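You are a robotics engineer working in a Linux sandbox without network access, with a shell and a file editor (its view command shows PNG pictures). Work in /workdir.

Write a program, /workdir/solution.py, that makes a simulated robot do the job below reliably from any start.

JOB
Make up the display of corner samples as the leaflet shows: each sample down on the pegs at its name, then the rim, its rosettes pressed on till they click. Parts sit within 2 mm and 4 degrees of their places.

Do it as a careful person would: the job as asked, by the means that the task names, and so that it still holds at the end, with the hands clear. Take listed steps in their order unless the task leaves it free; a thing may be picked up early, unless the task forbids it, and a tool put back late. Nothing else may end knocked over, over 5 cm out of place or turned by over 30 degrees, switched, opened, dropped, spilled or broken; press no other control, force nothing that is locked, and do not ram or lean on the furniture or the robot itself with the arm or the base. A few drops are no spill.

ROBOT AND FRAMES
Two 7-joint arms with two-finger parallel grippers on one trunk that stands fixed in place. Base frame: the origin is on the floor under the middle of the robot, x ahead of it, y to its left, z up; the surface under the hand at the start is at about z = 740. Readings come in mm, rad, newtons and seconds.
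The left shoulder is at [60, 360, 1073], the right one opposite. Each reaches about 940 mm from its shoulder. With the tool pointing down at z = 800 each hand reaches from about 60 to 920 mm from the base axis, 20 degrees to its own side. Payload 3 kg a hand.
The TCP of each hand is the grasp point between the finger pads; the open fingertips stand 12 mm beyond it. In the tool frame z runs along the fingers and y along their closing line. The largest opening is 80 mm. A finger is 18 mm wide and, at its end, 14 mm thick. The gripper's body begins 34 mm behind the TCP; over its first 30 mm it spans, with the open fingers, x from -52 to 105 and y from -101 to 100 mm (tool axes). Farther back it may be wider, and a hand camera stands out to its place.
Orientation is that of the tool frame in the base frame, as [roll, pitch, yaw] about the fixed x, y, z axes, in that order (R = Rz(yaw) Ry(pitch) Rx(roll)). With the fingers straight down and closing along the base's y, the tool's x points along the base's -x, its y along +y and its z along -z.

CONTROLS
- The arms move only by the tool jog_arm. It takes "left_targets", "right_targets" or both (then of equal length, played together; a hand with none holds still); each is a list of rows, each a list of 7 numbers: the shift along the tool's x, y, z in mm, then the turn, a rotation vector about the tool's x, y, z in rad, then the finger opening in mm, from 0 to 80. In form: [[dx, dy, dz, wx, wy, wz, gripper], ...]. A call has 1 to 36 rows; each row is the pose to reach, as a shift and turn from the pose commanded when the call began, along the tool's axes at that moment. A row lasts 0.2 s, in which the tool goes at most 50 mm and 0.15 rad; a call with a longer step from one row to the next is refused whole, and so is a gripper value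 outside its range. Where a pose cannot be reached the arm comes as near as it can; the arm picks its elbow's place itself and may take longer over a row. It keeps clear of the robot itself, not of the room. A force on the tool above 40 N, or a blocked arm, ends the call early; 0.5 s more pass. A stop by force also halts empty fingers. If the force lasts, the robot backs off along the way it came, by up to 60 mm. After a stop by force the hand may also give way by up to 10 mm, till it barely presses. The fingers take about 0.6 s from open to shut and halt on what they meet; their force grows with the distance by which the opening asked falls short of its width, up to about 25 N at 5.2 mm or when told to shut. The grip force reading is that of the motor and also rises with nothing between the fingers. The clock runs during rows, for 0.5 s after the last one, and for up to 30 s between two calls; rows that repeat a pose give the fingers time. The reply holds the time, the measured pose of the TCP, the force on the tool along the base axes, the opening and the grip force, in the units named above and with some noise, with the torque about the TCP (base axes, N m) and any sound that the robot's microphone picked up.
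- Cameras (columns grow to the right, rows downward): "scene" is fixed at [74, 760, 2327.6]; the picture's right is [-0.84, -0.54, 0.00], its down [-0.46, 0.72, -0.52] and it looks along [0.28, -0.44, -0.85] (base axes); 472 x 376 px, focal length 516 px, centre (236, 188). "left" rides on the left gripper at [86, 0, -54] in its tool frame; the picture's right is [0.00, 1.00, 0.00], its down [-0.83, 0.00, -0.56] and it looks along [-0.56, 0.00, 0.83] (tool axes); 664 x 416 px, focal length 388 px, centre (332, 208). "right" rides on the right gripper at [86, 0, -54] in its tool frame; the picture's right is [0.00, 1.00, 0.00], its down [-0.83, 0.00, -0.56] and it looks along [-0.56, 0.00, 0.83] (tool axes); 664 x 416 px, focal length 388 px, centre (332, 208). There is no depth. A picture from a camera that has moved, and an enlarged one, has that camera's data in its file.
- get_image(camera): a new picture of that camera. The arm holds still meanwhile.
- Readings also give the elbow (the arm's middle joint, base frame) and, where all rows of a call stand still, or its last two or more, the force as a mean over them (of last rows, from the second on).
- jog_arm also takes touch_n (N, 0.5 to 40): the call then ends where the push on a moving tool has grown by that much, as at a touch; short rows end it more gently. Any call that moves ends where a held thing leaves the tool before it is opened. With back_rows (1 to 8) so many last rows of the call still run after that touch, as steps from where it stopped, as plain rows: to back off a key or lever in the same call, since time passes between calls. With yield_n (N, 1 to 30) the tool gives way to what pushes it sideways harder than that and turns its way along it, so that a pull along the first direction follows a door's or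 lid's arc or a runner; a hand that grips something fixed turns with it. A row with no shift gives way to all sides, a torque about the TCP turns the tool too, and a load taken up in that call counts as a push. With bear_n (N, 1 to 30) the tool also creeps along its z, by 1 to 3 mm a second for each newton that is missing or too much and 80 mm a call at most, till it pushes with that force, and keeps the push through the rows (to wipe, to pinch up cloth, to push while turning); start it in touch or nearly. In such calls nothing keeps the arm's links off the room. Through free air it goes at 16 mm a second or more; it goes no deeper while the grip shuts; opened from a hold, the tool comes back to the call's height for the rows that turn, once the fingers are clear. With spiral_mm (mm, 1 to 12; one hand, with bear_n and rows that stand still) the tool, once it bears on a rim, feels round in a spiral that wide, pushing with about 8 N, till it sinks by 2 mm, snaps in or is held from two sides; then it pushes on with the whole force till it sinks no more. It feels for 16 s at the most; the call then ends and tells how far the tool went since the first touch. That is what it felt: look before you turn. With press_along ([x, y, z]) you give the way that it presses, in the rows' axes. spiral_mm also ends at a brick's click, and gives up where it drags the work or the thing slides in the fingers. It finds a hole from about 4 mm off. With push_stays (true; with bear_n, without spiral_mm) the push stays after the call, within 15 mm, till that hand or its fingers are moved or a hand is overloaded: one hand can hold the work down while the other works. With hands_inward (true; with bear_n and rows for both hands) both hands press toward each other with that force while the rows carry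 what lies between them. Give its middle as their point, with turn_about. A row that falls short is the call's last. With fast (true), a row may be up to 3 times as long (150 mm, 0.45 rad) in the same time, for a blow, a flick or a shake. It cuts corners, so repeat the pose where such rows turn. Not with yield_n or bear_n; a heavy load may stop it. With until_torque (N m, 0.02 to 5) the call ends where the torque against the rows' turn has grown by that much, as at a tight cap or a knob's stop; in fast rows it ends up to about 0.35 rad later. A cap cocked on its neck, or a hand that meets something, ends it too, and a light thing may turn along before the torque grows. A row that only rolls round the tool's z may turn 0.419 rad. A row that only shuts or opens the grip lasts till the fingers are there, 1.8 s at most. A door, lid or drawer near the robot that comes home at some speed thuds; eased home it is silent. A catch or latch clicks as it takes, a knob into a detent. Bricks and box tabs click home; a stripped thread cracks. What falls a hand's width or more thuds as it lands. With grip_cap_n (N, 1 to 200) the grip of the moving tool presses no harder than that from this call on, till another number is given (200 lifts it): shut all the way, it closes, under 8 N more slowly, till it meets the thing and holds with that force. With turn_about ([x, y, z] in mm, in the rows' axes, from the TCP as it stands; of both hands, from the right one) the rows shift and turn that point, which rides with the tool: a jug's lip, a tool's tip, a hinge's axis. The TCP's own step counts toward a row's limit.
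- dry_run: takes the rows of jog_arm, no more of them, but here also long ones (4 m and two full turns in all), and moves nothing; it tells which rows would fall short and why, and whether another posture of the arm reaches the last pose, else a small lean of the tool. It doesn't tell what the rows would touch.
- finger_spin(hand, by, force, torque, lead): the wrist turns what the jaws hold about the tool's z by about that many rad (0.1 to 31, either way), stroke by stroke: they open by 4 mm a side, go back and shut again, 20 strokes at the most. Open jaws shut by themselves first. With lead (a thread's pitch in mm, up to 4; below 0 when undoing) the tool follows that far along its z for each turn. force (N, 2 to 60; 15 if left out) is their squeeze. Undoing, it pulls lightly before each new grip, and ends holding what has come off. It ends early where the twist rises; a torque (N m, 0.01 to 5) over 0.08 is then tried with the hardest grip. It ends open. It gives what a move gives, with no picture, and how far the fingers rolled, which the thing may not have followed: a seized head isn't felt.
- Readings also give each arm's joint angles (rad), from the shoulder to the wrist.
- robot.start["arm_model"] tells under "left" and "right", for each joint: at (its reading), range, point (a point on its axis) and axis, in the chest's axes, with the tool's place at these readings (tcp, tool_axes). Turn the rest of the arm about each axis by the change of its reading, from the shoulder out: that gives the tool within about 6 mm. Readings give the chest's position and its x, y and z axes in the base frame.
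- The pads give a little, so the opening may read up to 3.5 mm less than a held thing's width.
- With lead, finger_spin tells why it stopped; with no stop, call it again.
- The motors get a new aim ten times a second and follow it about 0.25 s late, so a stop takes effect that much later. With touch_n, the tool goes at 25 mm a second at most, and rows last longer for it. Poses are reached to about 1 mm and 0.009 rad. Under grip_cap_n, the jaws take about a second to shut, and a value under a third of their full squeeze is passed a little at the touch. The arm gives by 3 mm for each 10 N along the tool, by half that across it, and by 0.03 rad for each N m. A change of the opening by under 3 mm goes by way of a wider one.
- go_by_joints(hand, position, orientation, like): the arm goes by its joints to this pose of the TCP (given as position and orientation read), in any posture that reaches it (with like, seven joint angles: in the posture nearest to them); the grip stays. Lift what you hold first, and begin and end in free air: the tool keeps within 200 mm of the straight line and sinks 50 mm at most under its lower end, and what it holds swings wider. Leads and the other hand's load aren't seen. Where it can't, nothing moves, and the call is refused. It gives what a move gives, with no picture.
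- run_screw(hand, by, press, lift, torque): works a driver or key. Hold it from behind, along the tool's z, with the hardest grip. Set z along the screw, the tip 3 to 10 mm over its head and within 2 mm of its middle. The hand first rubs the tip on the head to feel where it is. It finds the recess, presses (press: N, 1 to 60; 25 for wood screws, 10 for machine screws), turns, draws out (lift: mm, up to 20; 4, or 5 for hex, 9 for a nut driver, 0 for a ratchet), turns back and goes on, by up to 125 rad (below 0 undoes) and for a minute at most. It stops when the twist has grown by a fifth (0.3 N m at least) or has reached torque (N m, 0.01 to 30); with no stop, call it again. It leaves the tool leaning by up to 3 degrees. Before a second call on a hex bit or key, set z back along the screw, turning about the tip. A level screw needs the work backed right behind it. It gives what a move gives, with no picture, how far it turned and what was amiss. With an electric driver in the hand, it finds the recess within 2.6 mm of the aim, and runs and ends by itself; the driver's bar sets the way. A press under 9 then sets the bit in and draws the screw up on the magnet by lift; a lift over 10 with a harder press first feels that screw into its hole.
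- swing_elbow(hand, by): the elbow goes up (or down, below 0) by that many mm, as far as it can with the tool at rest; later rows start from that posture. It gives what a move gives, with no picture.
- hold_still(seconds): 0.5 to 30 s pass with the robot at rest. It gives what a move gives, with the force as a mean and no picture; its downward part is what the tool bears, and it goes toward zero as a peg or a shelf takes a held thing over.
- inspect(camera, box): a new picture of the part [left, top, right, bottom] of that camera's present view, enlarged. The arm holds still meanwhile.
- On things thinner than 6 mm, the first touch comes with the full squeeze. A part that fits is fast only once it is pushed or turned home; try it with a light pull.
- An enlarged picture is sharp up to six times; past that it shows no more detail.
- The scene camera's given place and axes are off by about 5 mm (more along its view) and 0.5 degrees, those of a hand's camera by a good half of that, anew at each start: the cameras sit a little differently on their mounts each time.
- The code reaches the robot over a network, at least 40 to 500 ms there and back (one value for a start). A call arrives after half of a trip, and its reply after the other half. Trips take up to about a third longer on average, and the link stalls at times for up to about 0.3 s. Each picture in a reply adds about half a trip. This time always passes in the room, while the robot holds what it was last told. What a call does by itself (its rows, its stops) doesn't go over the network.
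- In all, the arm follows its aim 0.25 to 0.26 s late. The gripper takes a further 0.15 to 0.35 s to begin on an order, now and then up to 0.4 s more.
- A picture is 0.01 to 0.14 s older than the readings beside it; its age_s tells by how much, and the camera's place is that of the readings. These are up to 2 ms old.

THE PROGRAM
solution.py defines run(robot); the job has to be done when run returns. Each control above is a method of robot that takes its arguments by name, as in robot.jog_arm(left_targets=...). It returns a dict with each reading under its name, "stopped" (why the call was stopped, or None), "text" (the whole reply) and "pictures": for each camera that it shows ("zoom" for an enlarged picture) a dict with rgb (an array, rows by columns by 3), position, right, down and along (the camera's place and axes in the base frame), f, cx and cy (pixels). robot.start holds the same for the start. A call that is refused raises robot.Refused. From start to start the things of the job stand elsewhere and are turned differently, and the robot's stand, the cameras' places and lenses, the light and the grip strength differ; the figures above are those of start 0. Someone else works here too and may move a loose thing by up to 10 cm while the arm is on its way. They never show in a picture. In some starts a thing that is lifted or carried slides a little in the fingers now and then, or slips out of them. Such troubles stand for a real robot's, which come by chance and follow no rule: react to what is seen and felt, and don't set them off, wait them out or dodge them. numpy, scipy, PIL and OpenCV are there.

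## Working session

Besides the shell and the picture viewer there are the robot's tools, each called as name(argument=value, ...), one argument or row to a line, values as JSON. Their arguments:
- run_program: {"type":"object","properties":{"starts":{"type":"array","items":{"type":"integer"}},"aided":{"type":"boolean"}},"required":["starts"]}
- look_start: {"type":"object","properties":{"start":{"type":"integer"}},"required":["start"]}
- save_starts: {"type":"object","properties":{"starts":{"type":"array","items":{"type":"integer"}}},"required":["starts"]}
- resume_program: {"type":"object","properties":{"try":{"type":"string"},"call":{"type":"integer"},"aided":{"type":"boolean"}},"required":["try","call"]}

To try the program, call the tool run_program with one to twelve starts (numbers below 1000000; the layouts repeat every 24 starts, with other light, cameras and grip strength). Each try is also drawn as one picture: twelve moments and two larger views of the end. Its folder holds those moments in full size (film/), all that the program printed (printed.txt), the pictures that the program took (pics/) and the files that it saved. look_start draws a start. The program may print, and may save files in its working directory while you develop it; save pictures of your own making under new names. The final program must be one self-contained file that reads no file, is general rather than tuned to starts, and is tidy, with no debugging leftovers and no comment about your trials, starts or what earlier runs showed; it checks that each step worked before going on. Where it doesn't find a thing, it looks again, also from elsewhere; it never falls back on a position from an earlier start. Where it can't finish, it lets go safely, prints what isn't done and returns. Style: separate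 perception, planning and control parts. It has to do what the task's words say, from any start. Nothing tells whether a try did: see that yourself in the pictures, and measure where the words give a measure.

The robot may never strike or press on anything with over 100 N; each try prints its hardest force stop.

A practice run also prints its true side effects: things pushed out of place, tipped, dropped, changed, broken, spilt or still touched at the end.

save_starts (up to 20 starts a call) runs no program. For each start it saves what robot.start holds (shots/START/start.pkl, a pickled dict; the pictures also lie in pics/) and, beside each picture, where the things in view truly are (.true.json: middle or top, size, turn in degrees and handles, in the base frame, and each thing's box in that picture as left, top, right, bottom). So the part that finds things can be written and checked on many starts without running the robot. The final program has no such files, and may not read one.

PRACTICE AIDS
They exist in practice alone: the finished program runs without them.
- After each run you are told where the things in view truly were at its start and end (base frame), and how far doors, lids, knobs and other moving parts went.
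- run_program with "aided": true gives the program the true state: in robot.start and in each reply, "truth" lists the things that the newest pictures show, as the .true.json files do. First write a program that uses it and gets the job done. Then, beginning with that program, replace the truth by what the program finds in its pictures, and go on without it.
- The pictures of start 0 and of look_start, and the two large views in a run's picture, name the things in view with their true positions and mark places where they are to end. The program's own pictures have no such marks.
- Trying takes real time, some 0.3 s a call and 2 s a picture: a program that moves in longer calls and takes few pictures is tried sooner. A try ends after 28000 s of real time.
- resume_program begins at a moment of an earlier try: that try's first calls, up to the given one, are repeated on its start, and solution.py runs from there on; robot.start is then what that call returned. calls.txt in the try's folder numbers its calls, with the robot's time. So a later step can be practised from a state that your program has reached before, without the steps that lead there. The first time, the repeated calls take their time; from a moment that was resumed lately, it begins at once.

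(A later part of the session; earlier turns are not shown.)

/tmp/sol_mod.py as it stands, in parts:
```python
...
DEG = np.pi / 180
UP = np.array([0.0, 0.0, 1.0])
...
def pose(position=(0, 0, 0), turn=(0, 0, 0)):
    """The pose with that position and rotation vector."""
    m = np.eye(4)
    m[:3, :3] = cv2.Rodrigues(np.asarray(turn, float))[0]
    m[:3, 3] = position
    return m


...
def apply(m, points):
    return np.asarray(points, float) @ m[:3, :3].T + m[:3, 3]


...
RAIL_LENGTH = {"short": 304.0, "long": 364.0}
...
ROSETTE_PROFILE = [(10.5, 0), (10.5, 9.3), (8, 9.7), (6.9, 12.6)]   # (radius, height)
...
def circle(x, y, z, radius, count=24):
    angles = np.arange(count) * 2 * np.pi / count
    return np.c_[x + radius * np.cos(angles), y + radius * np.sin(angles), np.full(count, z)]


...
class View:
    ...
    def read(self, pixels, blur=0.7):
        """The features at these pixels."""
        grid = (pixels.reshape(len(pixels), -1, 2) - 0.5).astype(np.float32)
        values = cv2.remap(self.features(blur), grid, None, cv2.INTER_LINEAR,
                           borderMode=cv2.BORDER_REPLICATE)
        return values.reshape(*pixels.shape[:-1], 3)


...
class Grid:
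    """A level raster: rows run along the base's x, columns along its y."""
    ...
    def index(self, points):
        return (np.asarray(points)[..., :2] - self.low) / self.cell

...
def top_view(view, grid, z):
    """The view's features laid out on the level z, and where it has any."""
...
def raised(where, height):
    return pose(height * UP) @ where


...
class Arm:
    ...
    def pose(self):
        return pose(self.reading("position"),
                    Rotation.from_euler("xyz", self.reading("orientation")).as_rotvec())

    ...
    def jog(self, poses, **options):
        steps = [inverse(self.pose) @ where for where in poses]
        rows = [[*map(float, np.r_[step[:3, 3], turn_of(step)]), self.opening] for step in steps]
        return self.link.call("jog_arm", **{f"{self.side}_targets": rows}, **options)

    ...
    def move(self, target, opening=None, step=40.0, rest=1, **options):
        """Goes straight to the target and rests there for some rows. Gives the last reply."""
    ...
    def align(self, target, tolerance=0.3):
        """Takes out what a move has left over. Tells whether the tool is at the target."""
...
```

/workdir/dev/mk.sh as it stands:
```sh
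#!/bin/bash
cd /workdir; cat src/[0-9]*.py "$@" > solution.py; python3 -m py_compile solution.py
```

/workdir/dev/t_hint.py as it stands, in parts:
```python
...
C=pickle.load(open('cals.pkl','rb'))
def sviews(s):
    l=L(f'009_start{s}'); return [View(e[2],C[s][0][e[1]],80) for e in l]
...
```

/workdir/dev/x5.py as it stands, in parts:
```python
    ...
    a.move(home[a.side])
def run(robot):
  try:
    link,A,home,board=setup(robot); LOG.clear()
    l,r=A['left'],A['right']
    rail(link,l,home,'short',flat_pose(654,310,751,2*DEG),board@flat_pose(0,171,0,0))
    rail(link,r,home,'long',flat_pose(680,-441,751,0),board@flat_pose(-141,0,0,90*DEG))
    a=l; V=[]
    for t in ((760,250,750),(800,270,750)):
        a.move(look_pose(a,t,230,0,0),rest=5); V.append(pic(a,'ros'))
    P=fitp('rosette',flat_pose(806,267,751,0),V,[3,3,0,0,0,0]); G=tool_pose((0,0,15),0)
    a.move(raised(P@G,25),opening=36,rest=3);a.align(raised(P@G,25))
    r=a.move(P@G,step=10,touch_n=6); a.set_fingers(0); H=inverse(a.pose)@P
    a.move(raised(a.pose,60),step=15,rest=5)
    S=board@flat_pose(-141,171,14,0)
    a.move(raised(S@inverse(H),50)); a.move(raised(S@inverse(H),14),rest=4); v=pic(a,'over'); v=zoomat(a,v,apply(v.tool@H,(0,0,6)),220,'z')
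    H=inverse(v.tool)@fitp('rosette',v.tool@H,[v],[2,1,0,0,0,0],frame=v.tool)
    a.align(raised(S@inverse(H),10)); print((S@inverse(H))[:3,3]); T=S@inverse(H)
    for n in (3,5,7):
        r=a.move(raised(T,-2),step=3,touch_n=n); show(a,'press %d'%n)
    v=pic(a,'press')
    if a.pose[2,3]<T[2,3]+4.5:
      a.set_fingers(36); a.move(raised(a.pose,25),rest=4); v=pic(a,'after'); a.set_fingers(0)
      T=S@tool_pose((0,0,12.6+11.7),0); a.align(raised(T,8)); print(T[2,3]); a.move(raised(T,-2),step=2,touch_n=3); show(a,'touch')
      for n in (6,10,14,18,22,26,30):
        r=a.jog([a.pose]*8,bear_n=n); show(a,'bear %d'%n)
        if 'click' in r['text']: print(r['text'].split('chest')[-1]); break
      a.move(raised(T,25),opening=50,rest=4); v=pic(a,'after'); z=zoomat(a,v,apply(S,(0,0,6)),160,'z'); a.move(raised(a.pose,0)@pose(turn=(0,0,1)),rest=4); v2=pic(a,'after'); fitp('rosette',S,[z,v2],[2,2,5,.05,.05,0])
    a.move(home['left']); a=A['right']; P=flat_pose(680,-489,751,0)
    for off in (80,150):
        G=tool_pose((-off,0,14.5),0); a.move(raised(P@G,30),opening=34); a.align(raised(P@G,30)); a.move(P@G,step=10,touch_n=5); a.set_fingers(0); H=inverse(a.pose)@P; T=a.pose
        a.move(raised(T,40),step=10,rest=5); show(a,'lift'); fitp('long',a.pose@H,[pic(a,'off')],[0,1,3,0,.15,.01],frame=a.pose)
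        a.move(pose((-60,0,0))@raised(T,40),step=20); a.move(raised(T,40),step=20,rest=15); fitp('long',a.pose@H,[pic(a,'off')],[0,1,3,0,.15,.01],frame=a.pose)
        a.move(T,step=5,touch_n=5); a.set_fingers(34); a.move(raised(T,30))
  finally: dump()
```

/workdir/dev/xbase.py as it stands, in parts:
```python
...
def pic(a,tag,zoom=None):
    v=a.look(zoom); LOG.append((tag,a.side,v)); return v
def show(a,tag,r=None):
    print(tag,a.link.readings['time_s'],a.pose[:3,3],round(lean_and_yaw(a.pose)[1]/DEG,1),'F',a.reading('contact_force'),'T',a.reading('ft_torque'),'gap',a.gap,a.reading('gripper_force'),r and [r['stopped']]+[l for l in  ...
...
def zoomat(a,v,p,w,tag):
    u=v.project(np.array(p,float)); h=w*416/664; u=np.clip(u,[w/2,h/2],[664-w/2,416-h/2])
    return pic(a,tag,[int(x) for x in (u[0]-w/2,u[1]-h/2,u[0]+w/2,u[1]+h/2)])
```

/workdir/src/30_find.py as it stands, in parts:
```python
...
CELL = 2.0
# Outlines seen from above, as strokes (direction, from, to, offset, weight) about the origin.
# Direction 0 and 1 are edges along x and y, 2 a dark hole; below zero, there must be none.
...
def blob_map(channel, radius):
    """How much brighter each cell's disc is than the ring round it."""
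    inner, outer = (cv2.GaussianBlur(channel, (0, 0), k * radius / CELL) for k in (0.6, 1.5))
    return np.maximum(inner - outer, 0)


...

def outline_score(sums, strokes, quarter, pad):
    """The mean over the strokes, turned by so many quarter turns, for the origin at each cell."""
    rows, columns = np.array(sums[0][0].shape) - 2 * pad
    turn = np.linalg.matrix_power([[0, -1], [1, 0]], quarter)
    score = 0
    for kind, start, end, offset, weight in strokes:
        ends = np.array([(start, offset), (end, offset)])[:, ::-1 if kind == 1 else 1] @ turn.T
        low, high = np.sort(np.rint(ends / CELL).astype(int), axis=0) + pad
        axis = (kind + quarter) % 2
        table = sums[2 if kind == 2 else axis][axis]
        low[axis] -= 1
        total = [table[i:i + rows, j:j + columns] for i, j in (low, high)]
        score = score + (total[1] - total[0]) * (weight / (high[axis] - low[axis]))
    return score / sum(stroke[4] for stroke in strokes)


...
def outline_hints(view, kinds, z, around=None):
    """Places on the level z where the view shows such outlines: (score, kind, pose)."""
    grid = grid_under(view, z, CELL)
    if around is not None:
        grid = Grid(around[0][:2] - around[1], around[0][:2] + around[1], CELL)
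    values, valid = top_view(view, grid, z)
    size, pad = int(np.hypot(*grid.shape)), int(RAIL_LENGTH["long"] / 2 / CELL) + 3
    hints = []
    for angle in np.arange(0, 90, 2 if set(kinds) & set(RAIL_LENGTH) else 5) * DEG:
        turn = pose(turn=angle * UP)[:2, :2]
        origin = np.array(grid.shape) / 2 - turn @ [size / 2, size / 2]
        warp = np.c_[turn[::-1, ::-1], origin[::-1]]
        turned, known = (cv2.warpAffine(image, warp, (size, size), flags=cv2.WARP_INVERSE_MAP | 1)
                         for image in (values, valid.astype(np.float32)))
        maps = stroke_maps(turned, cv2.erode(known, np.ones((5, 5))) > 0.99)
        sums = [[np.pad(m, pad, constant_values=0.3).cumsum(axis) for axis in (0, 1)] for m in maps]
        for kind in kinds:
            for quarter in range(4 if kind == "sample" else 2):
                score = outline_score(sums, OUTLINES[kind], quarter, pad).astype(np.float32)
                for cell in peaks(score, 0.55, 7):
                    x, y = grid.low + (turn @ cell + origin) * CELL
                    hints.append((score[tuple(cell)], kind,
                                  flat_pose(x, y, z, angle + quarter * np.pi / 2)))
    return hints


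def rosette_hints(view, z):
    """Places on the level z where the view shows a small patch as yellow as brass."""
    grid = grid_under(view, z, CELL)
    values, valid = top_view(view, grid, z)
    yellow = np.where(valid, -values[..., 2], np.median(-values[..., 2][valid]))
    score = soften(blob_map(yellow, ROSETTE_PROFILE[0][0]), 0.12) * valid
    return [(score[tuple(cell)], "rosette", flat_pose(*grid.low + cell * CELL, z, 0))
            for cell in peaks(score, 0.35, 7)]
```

run_program(
  starts=[0],
  aided=true,
)

```text
start 0: the program ran to its end; ended at 245 s after 139 calls; force stops 0; side effects: sample rose0 is still touched; picture: runs/015_start0/film.png
truly, at the start (base frame, mm): gold corner sample middle [566.0, 212.0, 761.0], turned 137.0 degrees; black corner sample middle [679.0, -346.0, 760.0], turned 135.0 degrees; red corner sample middle [702.0, 216.0, 761.0], turned 137.0 degrees; white corner sample middle [770.0, -346.0, 761.0], turned 135.0 degrees; green corner sample middle [543.0, -346.0, 760.0], turned 135.0 degrees; brown corner sample middle [656.0, 215.0, 761.0], turned 137.0 degrees; blue corner sample middle [634.0, -346.0, 761.0], turned 135.0 degrees; silver corner sample middle [520.0, 210.0, 761.0], turned 137.0 degrees; orange corner sample middle [588.0, -346.0, 760.0], turned 135.0 degrees; purple corner sample middle [747.0, 218.0, 761.0], turned 137.0 degrees; beige corner sample middle [725.0, -346.0, 760.0], turned 135.0 degrees; pink corner sample middle [611.0, 213.0, 761.0], turned 137.0 degrees; short rim rail middle [654.0, 310.0, 758.0], turned 2.0 degrees; long rim rail middle [680.0, -441.0, 758.0], turned 0.0 degrees; short rim rail middle [653.0, 358.0, 758.0], turned 2.0 degrees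; long rim rail middle [680.0, -489.0, 758.0], turned 0.0 degrees
truly, at the end (base frame, mm): gold corner sample middle [566.0, 212.0, 761.0], turned 137.0 degrees; black corner sample middle [679.0, -346.0, 760.0], turned 135.0 degrees; red corner sample middle [702.0, 216.0, 761.0], turned 137.0 degrees; white corner sample middle [770.0, -346.0, 761.0], turned 135.0 degrees; green corner sample middle [543.0, -346.0, 760.0], turned 135.0 degrees; brown corner sample middle [656.0, 215.0, 761.0], turned 137.0 degrees; blue corner sample middle [634.0, -346.0, 761.0], turned 135.0 degrees; silver corner sample middle [520.0, 210.0, 761.0], turned 137.0 degrees; orange corner sample middle [588.0, -346.0, 760.0], turned 135.0 degrees; purple corner sample middle [747.0, 218.0, 761.0], turned 137.0 degrees; beige corner sample middle [725.0, -346.0, 760.0], turned 135.0 degrees; pink corner sample middle [611.0, 213.0, 761.0], turned 137.0 degrees; short rim rail middle [655.0, 105.0, 761.0], turned 0.0 degrees; long rim rail middle [514.0, -66.0, 761.0], turned 90.0 degrees; short rim rail middle [653.0, 358.0, 758.0], turned 2.0 degrees; long rim rail middle [680.0, -489.0, 758.0], turned 0.0 degrees
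  ] gap 21.4 24.7 None
  fit over short [ 0.03  0.3  -0.08] [ 0.   -0.18  0.04] 0.98 110 [0.   0.12 0.52 0.14 0.56 0.12]
True
placed 96.0 [655.3 104.8 769.1] 0.2 F [-1.8  3.9  2.9] T [ 0.02 -0.17 -0.07] gap 21.4 25.0 None
[655.33 105.24 769.61] None
open 97.7 [655.3 104.8 769.1] 0.2 F [ 0.2 -0.1  0.1] T [ 0.01  0.   -0.04] gap 32.5 0.1 None
  fit after short [-1.77 -0.23  2.52] [-0.08 -0.27 -0.06] 0.87 700 [0.14 0.08 0.41 0.58 0.12 0.02]
   !! 59 112.0 None {'right hand out of reach, approached as far as the arm can': 'row 12 (row 12: the arm is stretched; short by 16.0 mm and 0.0 rad)'}
  fit  long [-0.13  0.11  0.  ] [ 0.  0. -0.] 0.84 715 [0.09 0.03 0.   0.   0.   0.02]
shut 127.5 [ 679.4 -441.1  765. ] 0.1 F [ 0.6  0.1 -0.9] T [-0.01  0.01 -0.06] gap 21.7 24.7 None
lift 130.2 [ 679.6 -440.4  825.6] 0.1 F [-0.7  0.1 -1. ] T [0.01 0.01 0.04] gap 21.5 25.0 None
  fit over long [ 0.3   0.03 -0.42] [-0.   -0.23  0.05] 0.97 111 [0.   0.12 0.52 0.14 0.57 0.13]
True
placed 144.0 [514.5 -66.3 780.7] 90.0 F [-0.3 -2.1 -1.4] T [ 0.01  0.02 -0.03] gap 21.5 24.2 None
[513.69 -66.26 768.56] stopped in row 5 (right hand): the force on the tool changed by as much as was asked; the commanded pose now lies on the row's line, as far along as the tool got
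open 145.5 [514.  -66.5 781.4] 90.0 F [0.  0.4 0.5] T [ 0.04  0.   -0.02] gap 31.8 0.1 None
  fit after long [-0.11  0.38  3.48] [ 0.03 -1.07 -0.01] 0.86 684 [0.06 0.16 0.44 0.11 0.28 0.02]
  fit  rosette [-0.24 -0.04 -0.  ] [0. 0. 0.] 0.59 263 [0.1  0.09 0.   0.   0.   0.  ]
  fit  rosette [-0.14 -0.6   0.  ] [ 0. -0. -0.] 0.85 83 [0.11 0.11 0.   0.   0.   0.  ]
[513.1  105.26 782.13]
press 3 189.5 [512.6 105.8 789.2] 0.1 F [0.8 0.5 0.7] T [-0.01 -0.01  0.02] gap 20.2 25.1 None
press 5 190.6 [513.2 105.4 789.1] 0.1 F [-0.6  0.3  1.2] T [ 0.   -0.01  0.  ] gap 20.2 24.8 None
press 7 191.8 [513.3 105.6 788.6] 0.1 F [-0.4  0.3  0.3] T [-0.05  0.    0.03] gap 20.2 25.0 None
lift 210.1 [ 600.1 -488.6  804.4] -0.0 F [-0.8  0.5 -0.1] T [-0.02  0.05  0.  ] gap 21.4 24.8 None
  fit  long [ 0.07 -0.36  0.82] [-0.   -0.56  0.18] 0.87 112 [0.   0.12 0.6  0.   0.7  0.13]
  fit  long [ 0.07 -0.12  0.65] [-0.   -0.6   0.18] 0.88 112 [0.   0.12 0.6  0.   0.7  0.13]
lift 233.6 [ 528.7 -489.2  804.7] -0.0 F [ 0.2 -0.1 -0.7] T [-0.02  0.12 -0.01] gap 21.5 24.7 None
  fit  long [-0.62 -0.15 -8.69] [0.01 3.14 0.04] 0.8 88 [0.   0.14 0.29 0.   0.74 0.26]
  fit  long [-0.62 -0.25 -9.06] [0.01 3.37 0.04] 0.8 88 [0.   0.14 0.29 0.   0.73 0.26]
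```

```bash
cd /workdir && python3 - <<'E'
s=open('dev/x5.py').read()
s=s.replace("""    for n in (3,5,7):
        r=a.move(raised(T,-2),step=3,touch_n=n); show(a,'press %d'%n)
    v=pic(a,'press')
    if a.pose[2,3]<T[2,3]+4.5:""","""    r=a.move(raised(T,-2),step=3,touch_n=3); show(a,'touch')
    for n in (4,7,10,13,16,19,22):
        r=a.jog([a.pose]*8,bear_n=n); show(a,'grip bear %d'%n); v=pic(a,'press'); v=zoomat(a,v,apply(v.tool@H,(0,0,2)),220,'z%d'%n)
        if a.pose[2,3]<T[2,3]+1.5: break
    if a.pose[2,3]<T[2,3]+4.5:""")
i=s.index("    a.move(home['left']); a=A['right']"); j=s.index("  finally")
s=s[:i]+s[j:]
s=s.replace("    a=l; V=[]","    a=l; V=[]; print=builtins.print; globals()['print']=print").replace("def run(robot):\n  try:","import builtins\ndef run(robot):\n  try:\n    globals()['print']=lambda *a:0")
open('dev/x6.py','w').write(s)
E
dev/mk.sh dev/xbase.py dev/x6.py
```

```text
(no output)
```

run_program(
  starts=[0],
)

```text
start 0: the program ran to its end; ended at 239 s after 142 calls; force stops 0; side effects: none; picture: runs/016_start0/film.png
truly, at the start (base frame, mm): gold corner sample middle [566.0, 212.0, 761.0], turned 137.0 degrees; black corner sample middle [679.0, -346.0, 760.0], turned 135.0 degrees; red corner sample middle [702.0, 216.0, 761.0], turned 137.0 degrees; white corner sample middle [770.0, -346.0, 761.0], turned 135.0 degrees; green corner sample middle [543.0, -346.0, 760.0], turned 135.0 degrees; brown corner sample middle [656.0, 215.0, 761.0], turned 137.0 degrees; blue corner sample middle [634.0, -346.0, 761.0], turned 135.0 degrees; silver corner sample middle [520.0, 210.0, 761.0], turned 137.0 degrees; orange corner sample middle [588.0, -346.0, 760.0], turned 135.0 degrees; purple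 corner sample middle [747.0, 218.0, 761.0], turned 137.0 degrees; beige corner sample middle [725.0, -346.0, 760.0], turned 135.0 degrees; pink corner sample middle [611.0, 213.0, 761.0], turned 137.0 degrees; short rim rail middle [654.0, 310.0, 758.0], turned 2.0 degrees; long rim rail middle [680.0, -441.0, 758.0], turned 0.0 degrees; short rim rail middle [653.0, 358.0, 758.0], turned 2.0 degrees; long rim rail middle [680.0, -489.0, 758.0], turned 0.0 degrees
truly, at the end (base frame, mm): gold corner sample middle [566.0, 212.0, 761.0], turned 137.0 degrees; black corner sample middle [679.0, -346.0, 760.0], turned 135.0 degrees; red corner sample middle [702.0, 216.0, 761.0], turned 137.0 degrees; white corner sample middle [770.0, -346.0, 761.0], turned 135.0 degrees; green corner sample middle [543.0, -346.0, 760.0], turned 135.0 degrees; brown corner sample middle [656.0, 215.0, 761.0], turned 137.0 degrees; blue corner sample middle [634.0, -346.0, 761.0], turned 135.0 degrees; silver corner sample middle [520.0, 210.0, 761.0], turned 137.0 degrees; orange corner sample middle [588.0, -346.0, 760.0], turned 135.0 degrees; purple corner sample middle [747.0, 218.0, 761.0], turned 137.0 degrees; beige corner sample middle [725.0, -346.0, 760.0], turned 135.0 degrees; pink corner sample middle [611.0, 213.0, 761.0], turned 137.0 degrees; short rim rail middle [655.0, 105.0, 761.0], turned 0.0 degrees; long rim rail middle [514.0, -66.0, 761.0], turned 90.0 degrees; short rim rail middle [653.0, 358.0, 758.0], turned 2.0 degrees; long rim rail middle [680.0, -489.0, 758.0], turned 0.0 degrees
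  fit  rosette [ 0.25 -0.07 -0.  ] [0. 0. 0.] 0.61 263 [0.1  0.09 0.   0.   0.   0.  ]
  fit  rosette [-0.04 -1.    0.  ] [-0. -0. -0.] 0.85 85 [0.11 0.1  0.   0.   0.   0.  ]
[512.98 105.14 783.54]
touch 190.4 [512.9 105.7 790.2] 0.4 F [-0.4 -1.  -0.2] T [-0.02  0.02 -0.02] gap 20.2 25.1 None
grip bear 4 192.7 [513.5 105.6 789.5] 0.4 F [-0.9 -0.2  3.7] T [ 0.05 -0.01  0.03] gap 20.2 25.0 None
grip bear 7 195.5 [513.8 105.5 789.2] 0.4 F [-1.3  0.9  5.8] T [0.1  0.06 0.02] gap 20.2 24.4 None
grip bear 10 198.3 [513.9 105.5 789.1] 0.4 F [1.  1.5 9.6] T [ 0.07 -0.01  0.  ] gap 20.2 25.0 None
grip bear 13 201.0 [513.9 105.4 789. ] 0.3 F [-0.2  1.6 11.9] T [ 0.01 -0.01  0.05] gap 20.2 25.1 None
   !! 119 203.8 None {'heard': 'snap'}
grip bear 16 203.8 [512.9 105.2 782.5] 0.2 F [-5.4  3.2 16.7] T [ 0.02  0.04 -0.02] gap 20.2 25.0 None
792.6369862377393
touch 217.3 [513.5 104.7 794.4] 0.3 F [0.2 0.  0.2] T [ 0.   -0.01 -0.01] gap 0.1 19.1 None
bear 6 219.6 [513.6 104.7 794.3] 0.2 F [0.6 0.1 4.3] T [0.01 0.   0.01] gap 0.1 19.4 None
bear 10 221.8 [513.6 104.6 794.3] 0.2 F [-2.7  1.2  8.6] T [0.02 0.03 0.01] gap 0.1 19.4 None
bear 14 224.1 [513.6 104.6 794.2] 0.2 F [-4.   0.9 14.3] T [0.03 0.04 0.  ] gap 0.1 19.2 None
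bear 18 226.4 [513.7 104.5 794.2] 0.2 F [-4.   1.9 16.3] T [ 0.    0.07 -0.01] gap 0.1 19.2 None
bear 22 228.6 [513.8 104.4 794.1] 0.2 F [-6.1  2.3 22.2] T [ 0.04  0.08 -0.02] gap 0.1 18.8 None
bear 26 230.9 [513.8 104.4 794.1] 0.2 F [-7.5  3.9 27.4] T [0.07 0.13 0.03] gap 0.1 19.3 None
bear 30 233.2 [513.9 104.3 794. ] 0.2 F [-8.2  4.9 33. ] T [0.09 0.14 0.  ] gap 0.1 19.4 None
  fit  rosette [-0.36 -0.14 -0.35] [ 0.27  0.48 -0.  ] 0.86 258 [0.1  0.06 0.11 0.56 0.54 0.  ]
```

```bash
cd /workdir
python3 - <<'E'
p='src/30_find.py'; s=open(p).read()
a=s.index('# Outlines seen from above'); b=s.index('def outline_score')
s=s[:a]+'''ALONG_X, ALONG_Y, HOLE, WOOD = range(4)
# Outlines seen from above, as strokes (what is seen, from, to, offset, weight) about the origin.
OUTLINES = {
    "sample": [stroke for d in (ALONG_X, ALONG_Y) for stroke in (
        (d, 4, 82, 0, 1), (d, 22, 82, 18, 1), (d, 2, 16, 85, 0.7))],
    **{kind: [(WOOD, 8 - n / 2, n / 2 - 8, 0, 1)] + [stroke for s in (1, -1) for stroke in (
        (ALONG_X, 8 - n / 2, n / 2 - 8, s * 11, 1), (ALONG_Y, -8, 8, s * n / 2, 0.3),
        (HOLE, s * (n / 2 - 11), s * (n / 2 - 11), 0, 0.8))] for kind, n in RAIL_LENGTH.items()},
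}
UNSEEN = 0.35


def soften(values, half):
    return values ** 2 / (values ** 2 + half ** 2)


def spot_map(channel, inner, outer):
    """By how much the disc round each cell exceeds nearly all of a ring round it."""
    disc = cv2.GaussianBlur(channel, (0, 0), inner / CELL)
    smooth = cv2.GaussianBlur(channel, (0, 0), 0.6)
    ring = [np.roll(smooth, np.rint(p[:2]).astype(int), (0, 1)) for p in circle(0, 0, 0, outer / CELL, 12)]
    return np.maximum(disc - np.sort(ring, axis=0)[-2], 0)


def warmth(values):
    return values[..., 1] - values[..., 2]


def edge_maps(values):
    """How plainly each cell lies on or beside an edge along x, and one along y."""
    slopes = [cv2.Sobel(values, -1, 1 - axis, axis, ksize=1) for axis in (0, 1)]
    maps = []
    for axis in (0, 1):
        across, along = (np.sqrt(cv2.transform(cv2.blur(slope, (1, 5) if axis == 0 else (5, 1)) ** 2,
                                               np.ones((1, 3))))
                         for slope in (slopes[axis], slopes[1 - axis]))
        strength = soften(np.maximum(across - 2 * along, 0), 0.1)
        maps.append(cv2.dilate(strength, np.ones((1, 3) if axis == 0 else (3, 1))))
    return maps


'''+s[b:]
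s=s.replace("[:, ::-1 if kind == 1 else 1]","[:, ::-1 if kind == ALONG_Y else 1]")
s=s.replace("""        axis = (kind + quarter) % 2
        table = sums[2 if kind == 2 else axis][axis]""","""        axis = (quarter + (kind == ALONG_Y)) % 2
        table = sums[axis if kind < HOLE else kind][axis]""")
a=s.index("    size, pad = int(np.hypot"); b=s.index("        for kind in kinds:")
s=s[:a]+'''    holes = cv2.dilate(soften(spot_map(-values[..., 0], 1.2, 7), 0.15), np.ones((5, 5)))
    marks = np.dstack([holes, np.clip(4 * warmth(values) - 1, 0, 1), valid]).astype(np.float32)
    size, pad = int(np.hypot(*grid.shape)), int(RAIL_LENGTH["long"] / 2 / CELL) + 3
    hints = []
    for angle in np.arange(0, 90, 2 if set(kinds) & set(RAIL_LENGTH) else 5) * DEG:
        turn = pose(turn=angle * UP)[:2, :2]
        origin = np.array(grid.shape) / 2 - turn @ [size / 2, size / 2]
        warp = np.c_[turn[::-1, ::-1], origin[::-1]]
        turned, (holes, wood, known) = (
            cv2.warpAffine(image, warp, (size, size), flags=cv2.WARP_INVERSE_MAP | cv2.INTER_LINEAR)
            for image in (values, marks)).__iter__()
        known = cv2.erode(known, np.ones((5, 5))) > 0.99
        maps = [np.where(known, m, np.float32(UNSEEN)) for m in (*edge_maps(turned), holes, wood)]
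        sums = [[np.pad(m, pad, constant_values=UNSEEN).cumsum(axis) for axis in (0, 1)] for m in maps]
'''+s[b:]
s=s.replace('''        turned, (holes, wood, known) = (
            cv2.warpAffine(image, warp, (size, size), flags=cv2.WARP_INVERSE_MAP | cv2.INTER_LINEAR)
            for image in (values, marks)).__iter__()
''','''        turned, holes, wood, known = (
            cv2.warpAffine(image, warp, (size, size), flags=cv2.WARP_INVERSE_MAP | cv2.INTER_LINEAR)
            for image in (values, *marks))
''').replace("marks = np.dstack([holes, np.clip(4 * warmth(values) - 1, 0, 1), valid]).astype(np.float32)","marks = np.array([holes, np.clip(4 * warmth(values) - 1, 0, 1), valid], np.float32)")
s=s.replace("soften(blob_map(yellow, ROSETTE_PROFILE[0][0]), 0.12)","soften(spot_map(yellow, 5, 17), 0.12)")
open(p,'w').write(s)
E
cd dev && python3 t_hint.py 0 2 4 5 16 19 20 && cat > t_col.py <<'E'
from t_hint import *
for s in (0,2,4,5,6,7,16,18,19,20,21,22):
    V=sviews(s); by=C[s][1][1,3]; o=[]
    for i,y0,y1,x0,x1 in ((4,-200,0,330,440),(5,-590,-560,400,480),(5,-660,-620,450,650),(11,0,200,330,440),(12,560,590,400,480),(12,620,680,450,650),(5,-215,-205,520,600)):
        g=Grid((x0,by+y0),(x1,by+y1),3); val,ok=top_view(V[i],g,740)
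        o.append(str(np.median(val[ok],0)) if ok.any() else '-')
    print(s,*o)
E
python3 t_col.py
```

```text
0 2588 15.1
   sample 168 plu96 whi95 blu95 red93 pin93 gol90 gre90 pin89 sil89 bla88 ora86 wal85 -75 -74 wal72 -70 -70 -69 -69 -68 -68 -68 -68 -67
   short 69 sho91 sho84 -79 -76 -75 -75 -73
   long 66 lon89 lon88 -78 -78 -74 -73 -71
2 1998 15.5
   sample 164 plu96 whi93 blu93 red91 pin91 gre90 pin88 sil85 gol84 bla84 wal83 ora83 wal78 -75 pin74 -74 -70 -70 -70 -68 -68 -67 -67 -66
   short 36 sho87 sho79 -77 -75 -72 -72 -71
   long 33 lon85 lon76 -76 -70 -67 -67 -66
4 2321 15.2
   sample 160 plu96 red94 blu94 pin93 gre92 gol90 ora89 sil89 bla87 wal85 pin83 whi82 -77 -76 wal72 -70 -69 -69 -69 -68 -68 -68 -68 -68
   short 47 sho91 sho82 -79 -78 -74 -74 -73
   long 48 lon85 -80 lon77 -74 -70 -68 -68
5 2433 15.6
   sample 161 red96 plu96 pin94 blu94 gol92 gre91 sil90 bla89 ora89 wal84 pin83 bla79 whi78 -71 -71 -70 -70 -70 -69 -69 -69 -69 -69 -69
   short 60 sho91 sho81 -76 -75 -71 -70 -69
   long 44 lon87 -81 lon75 -75 -71 -71 -69
16 2545 15.7
   sample 174 plu96 red95 whi94 pin94 blu94 gre90 pin89 sil89 gol88 ora87 bla84 wal83 bla78 -72 -71 -71 wal70 -68 -68 -68 -68 -68 -67 -67
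   short 51 sho81 sho78 -77 -76 -75 -73 -73
   long 60 lon87 lon81 -77 -73 -71 -68 -67
19 2589 16.0
   sample 182 plu96 blu95 whi95 red93 pin91 ora89 pin89 wal89 gol89 sil88 red88 bla88 gre82 bla82 wal80 -77 -75 -73 -72 -70 -70 -70 -70 -69
   short 54 -81 sho81 -80 sho79 sho76 -75 -74
   long 57 lon85 -79 -75 lon72 -72 -71 -70
20 2530 15.8
   sample 166 plu96 whi95 red94 blu93 pin93 gre91 sil89 gol89 ora89 pin89 bla88 wal87 wal80 pin76 -74 -73 -70 -70 -70 -70 -70 -70 -69 -69
   short 57 sho86 sho85 -82 -80 -76 -74 -74
   long 50 lon87 lon85 -80 -73 -71 -71 -70
0 [-0.08 -0.11 -0.1 ] [-0.37 -0.12 -0.1 ] [-0.16 -0.17 -0.03] [-0.07 -0.11 -0.1 ] [ 0.06 -0.11 -0.09] [-0.19  0.11 -0.1 ] [ 0.07  0.17 -0.29]
2 [-0.04 -0.09 -0.08] [-0.25 -0.1  -0.12] [ 0.06 -0.11 -0.06] [-0.   -0.1  -0.09] [ 0.07 -0.1  -0.08] [-0.48  0.11 -0.12] [-0.2   0.01 -0.17]
4 [-0.01 -0.11 -0.1 ] [-0.31 -0.12 -0.1 ] [-0.05 -0.16 -0.03] [ 0.03 -0.1  -0.1 ] [ 0.   -0.11 -0.09] [-0.24  0.12 -0.1 ] [ 0.11  0.17 -0.29]
5 [ 0.03 -0.11 -0.11] [-0.33 -0.12 -0.11] [-0.08 -0.17 -0.03] [ 0.12 -0.1  -0.1 ] [ 0.13 -0.11 -0.08] [-0.19  0.12 -0.1 ] [ 0.12  0.19 -0.31]
6 [-0.01 -0.11 -0.11] [-0.34 -0.13 -0.11] [-0.08 -0.16 -0.05] [-0.01 -0.1  -0.1 ] [ 0.04 -0.11 -0.1 ] [-0.77  0.17 -0.2 ] [-0.19 -0.09 -0.11]
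7 [ 0.06 -0.13 -0.09] [-0.5  -0.15 -0.11] [-0.01 -0.16 -0.05] [-0.02 -0.12 -0.09] [ 0.1  -0.11 -0.1 ] [-0.6   0.15 -0.17] [-0.28 -0.11 -0.11]
16 [ 0.04 -0.11 -0.1 ] [-0.4  -0.13 -0.09] [-0.   -0.18 -0.01] [-0.03 -0.11 -0.09] [ 0.22 -0.12 -0.06] [-0.11  0.1  -0.08] [ 0.02  0.17 -0.29]
18 [-0.02 -0.12 -0.11] [-0.37 -0.14 -0.11] [-0.09 -0.18 -0.03] [-0.01 -0.11 -0.1 ] [-0.03 -0.12 -0.08] [-0.36  0.11 -0.1 ] [ 0.11  0.18 -0.3 ]
19 [ 0.17 -0.11 -0.11] [-0.39 -0.12 -0.11] [-0.13 -0.17 -0.04] [ 0.07 -0.1  -0.11] [ 0.03 -0.11 -0.09] [-0.18  0.12 -0.1 ] [-0.15 -0.09 -0.11]
20 [ 0.11 -0.1  -0.11] [-0.22 -0.12 -0.11] [ 0.01 -0.15 -0.05] [ 0.04 -0.11 -0.11] [ 0.1  -0.11 -0.12] [-0.56  0.17 -0.22] [-0.09  0.03 -0.17]
21 [ 0.05 -0.1  -0.1 ] [-0.3  -0.11 -0.1 ] [-0.05 -0.16 -0.03] [-0.02 -0.1  -0.11] [ 0.08 -0.11 -0.09] [-0.2   0.12 -0.11] [ 0.07  0.11 -0.25]
22 [ 0.07 -0.1  -0.1 ] [-0.34 -0.11 -0.11] [-0.25 -0.15 -0.05] [ 0.11 -0.1  -0.1 ] [-0.03 -0.1  -0.09] [-0.52  0.16 -0.15] [-0.07 -0.08 -0.11]
```

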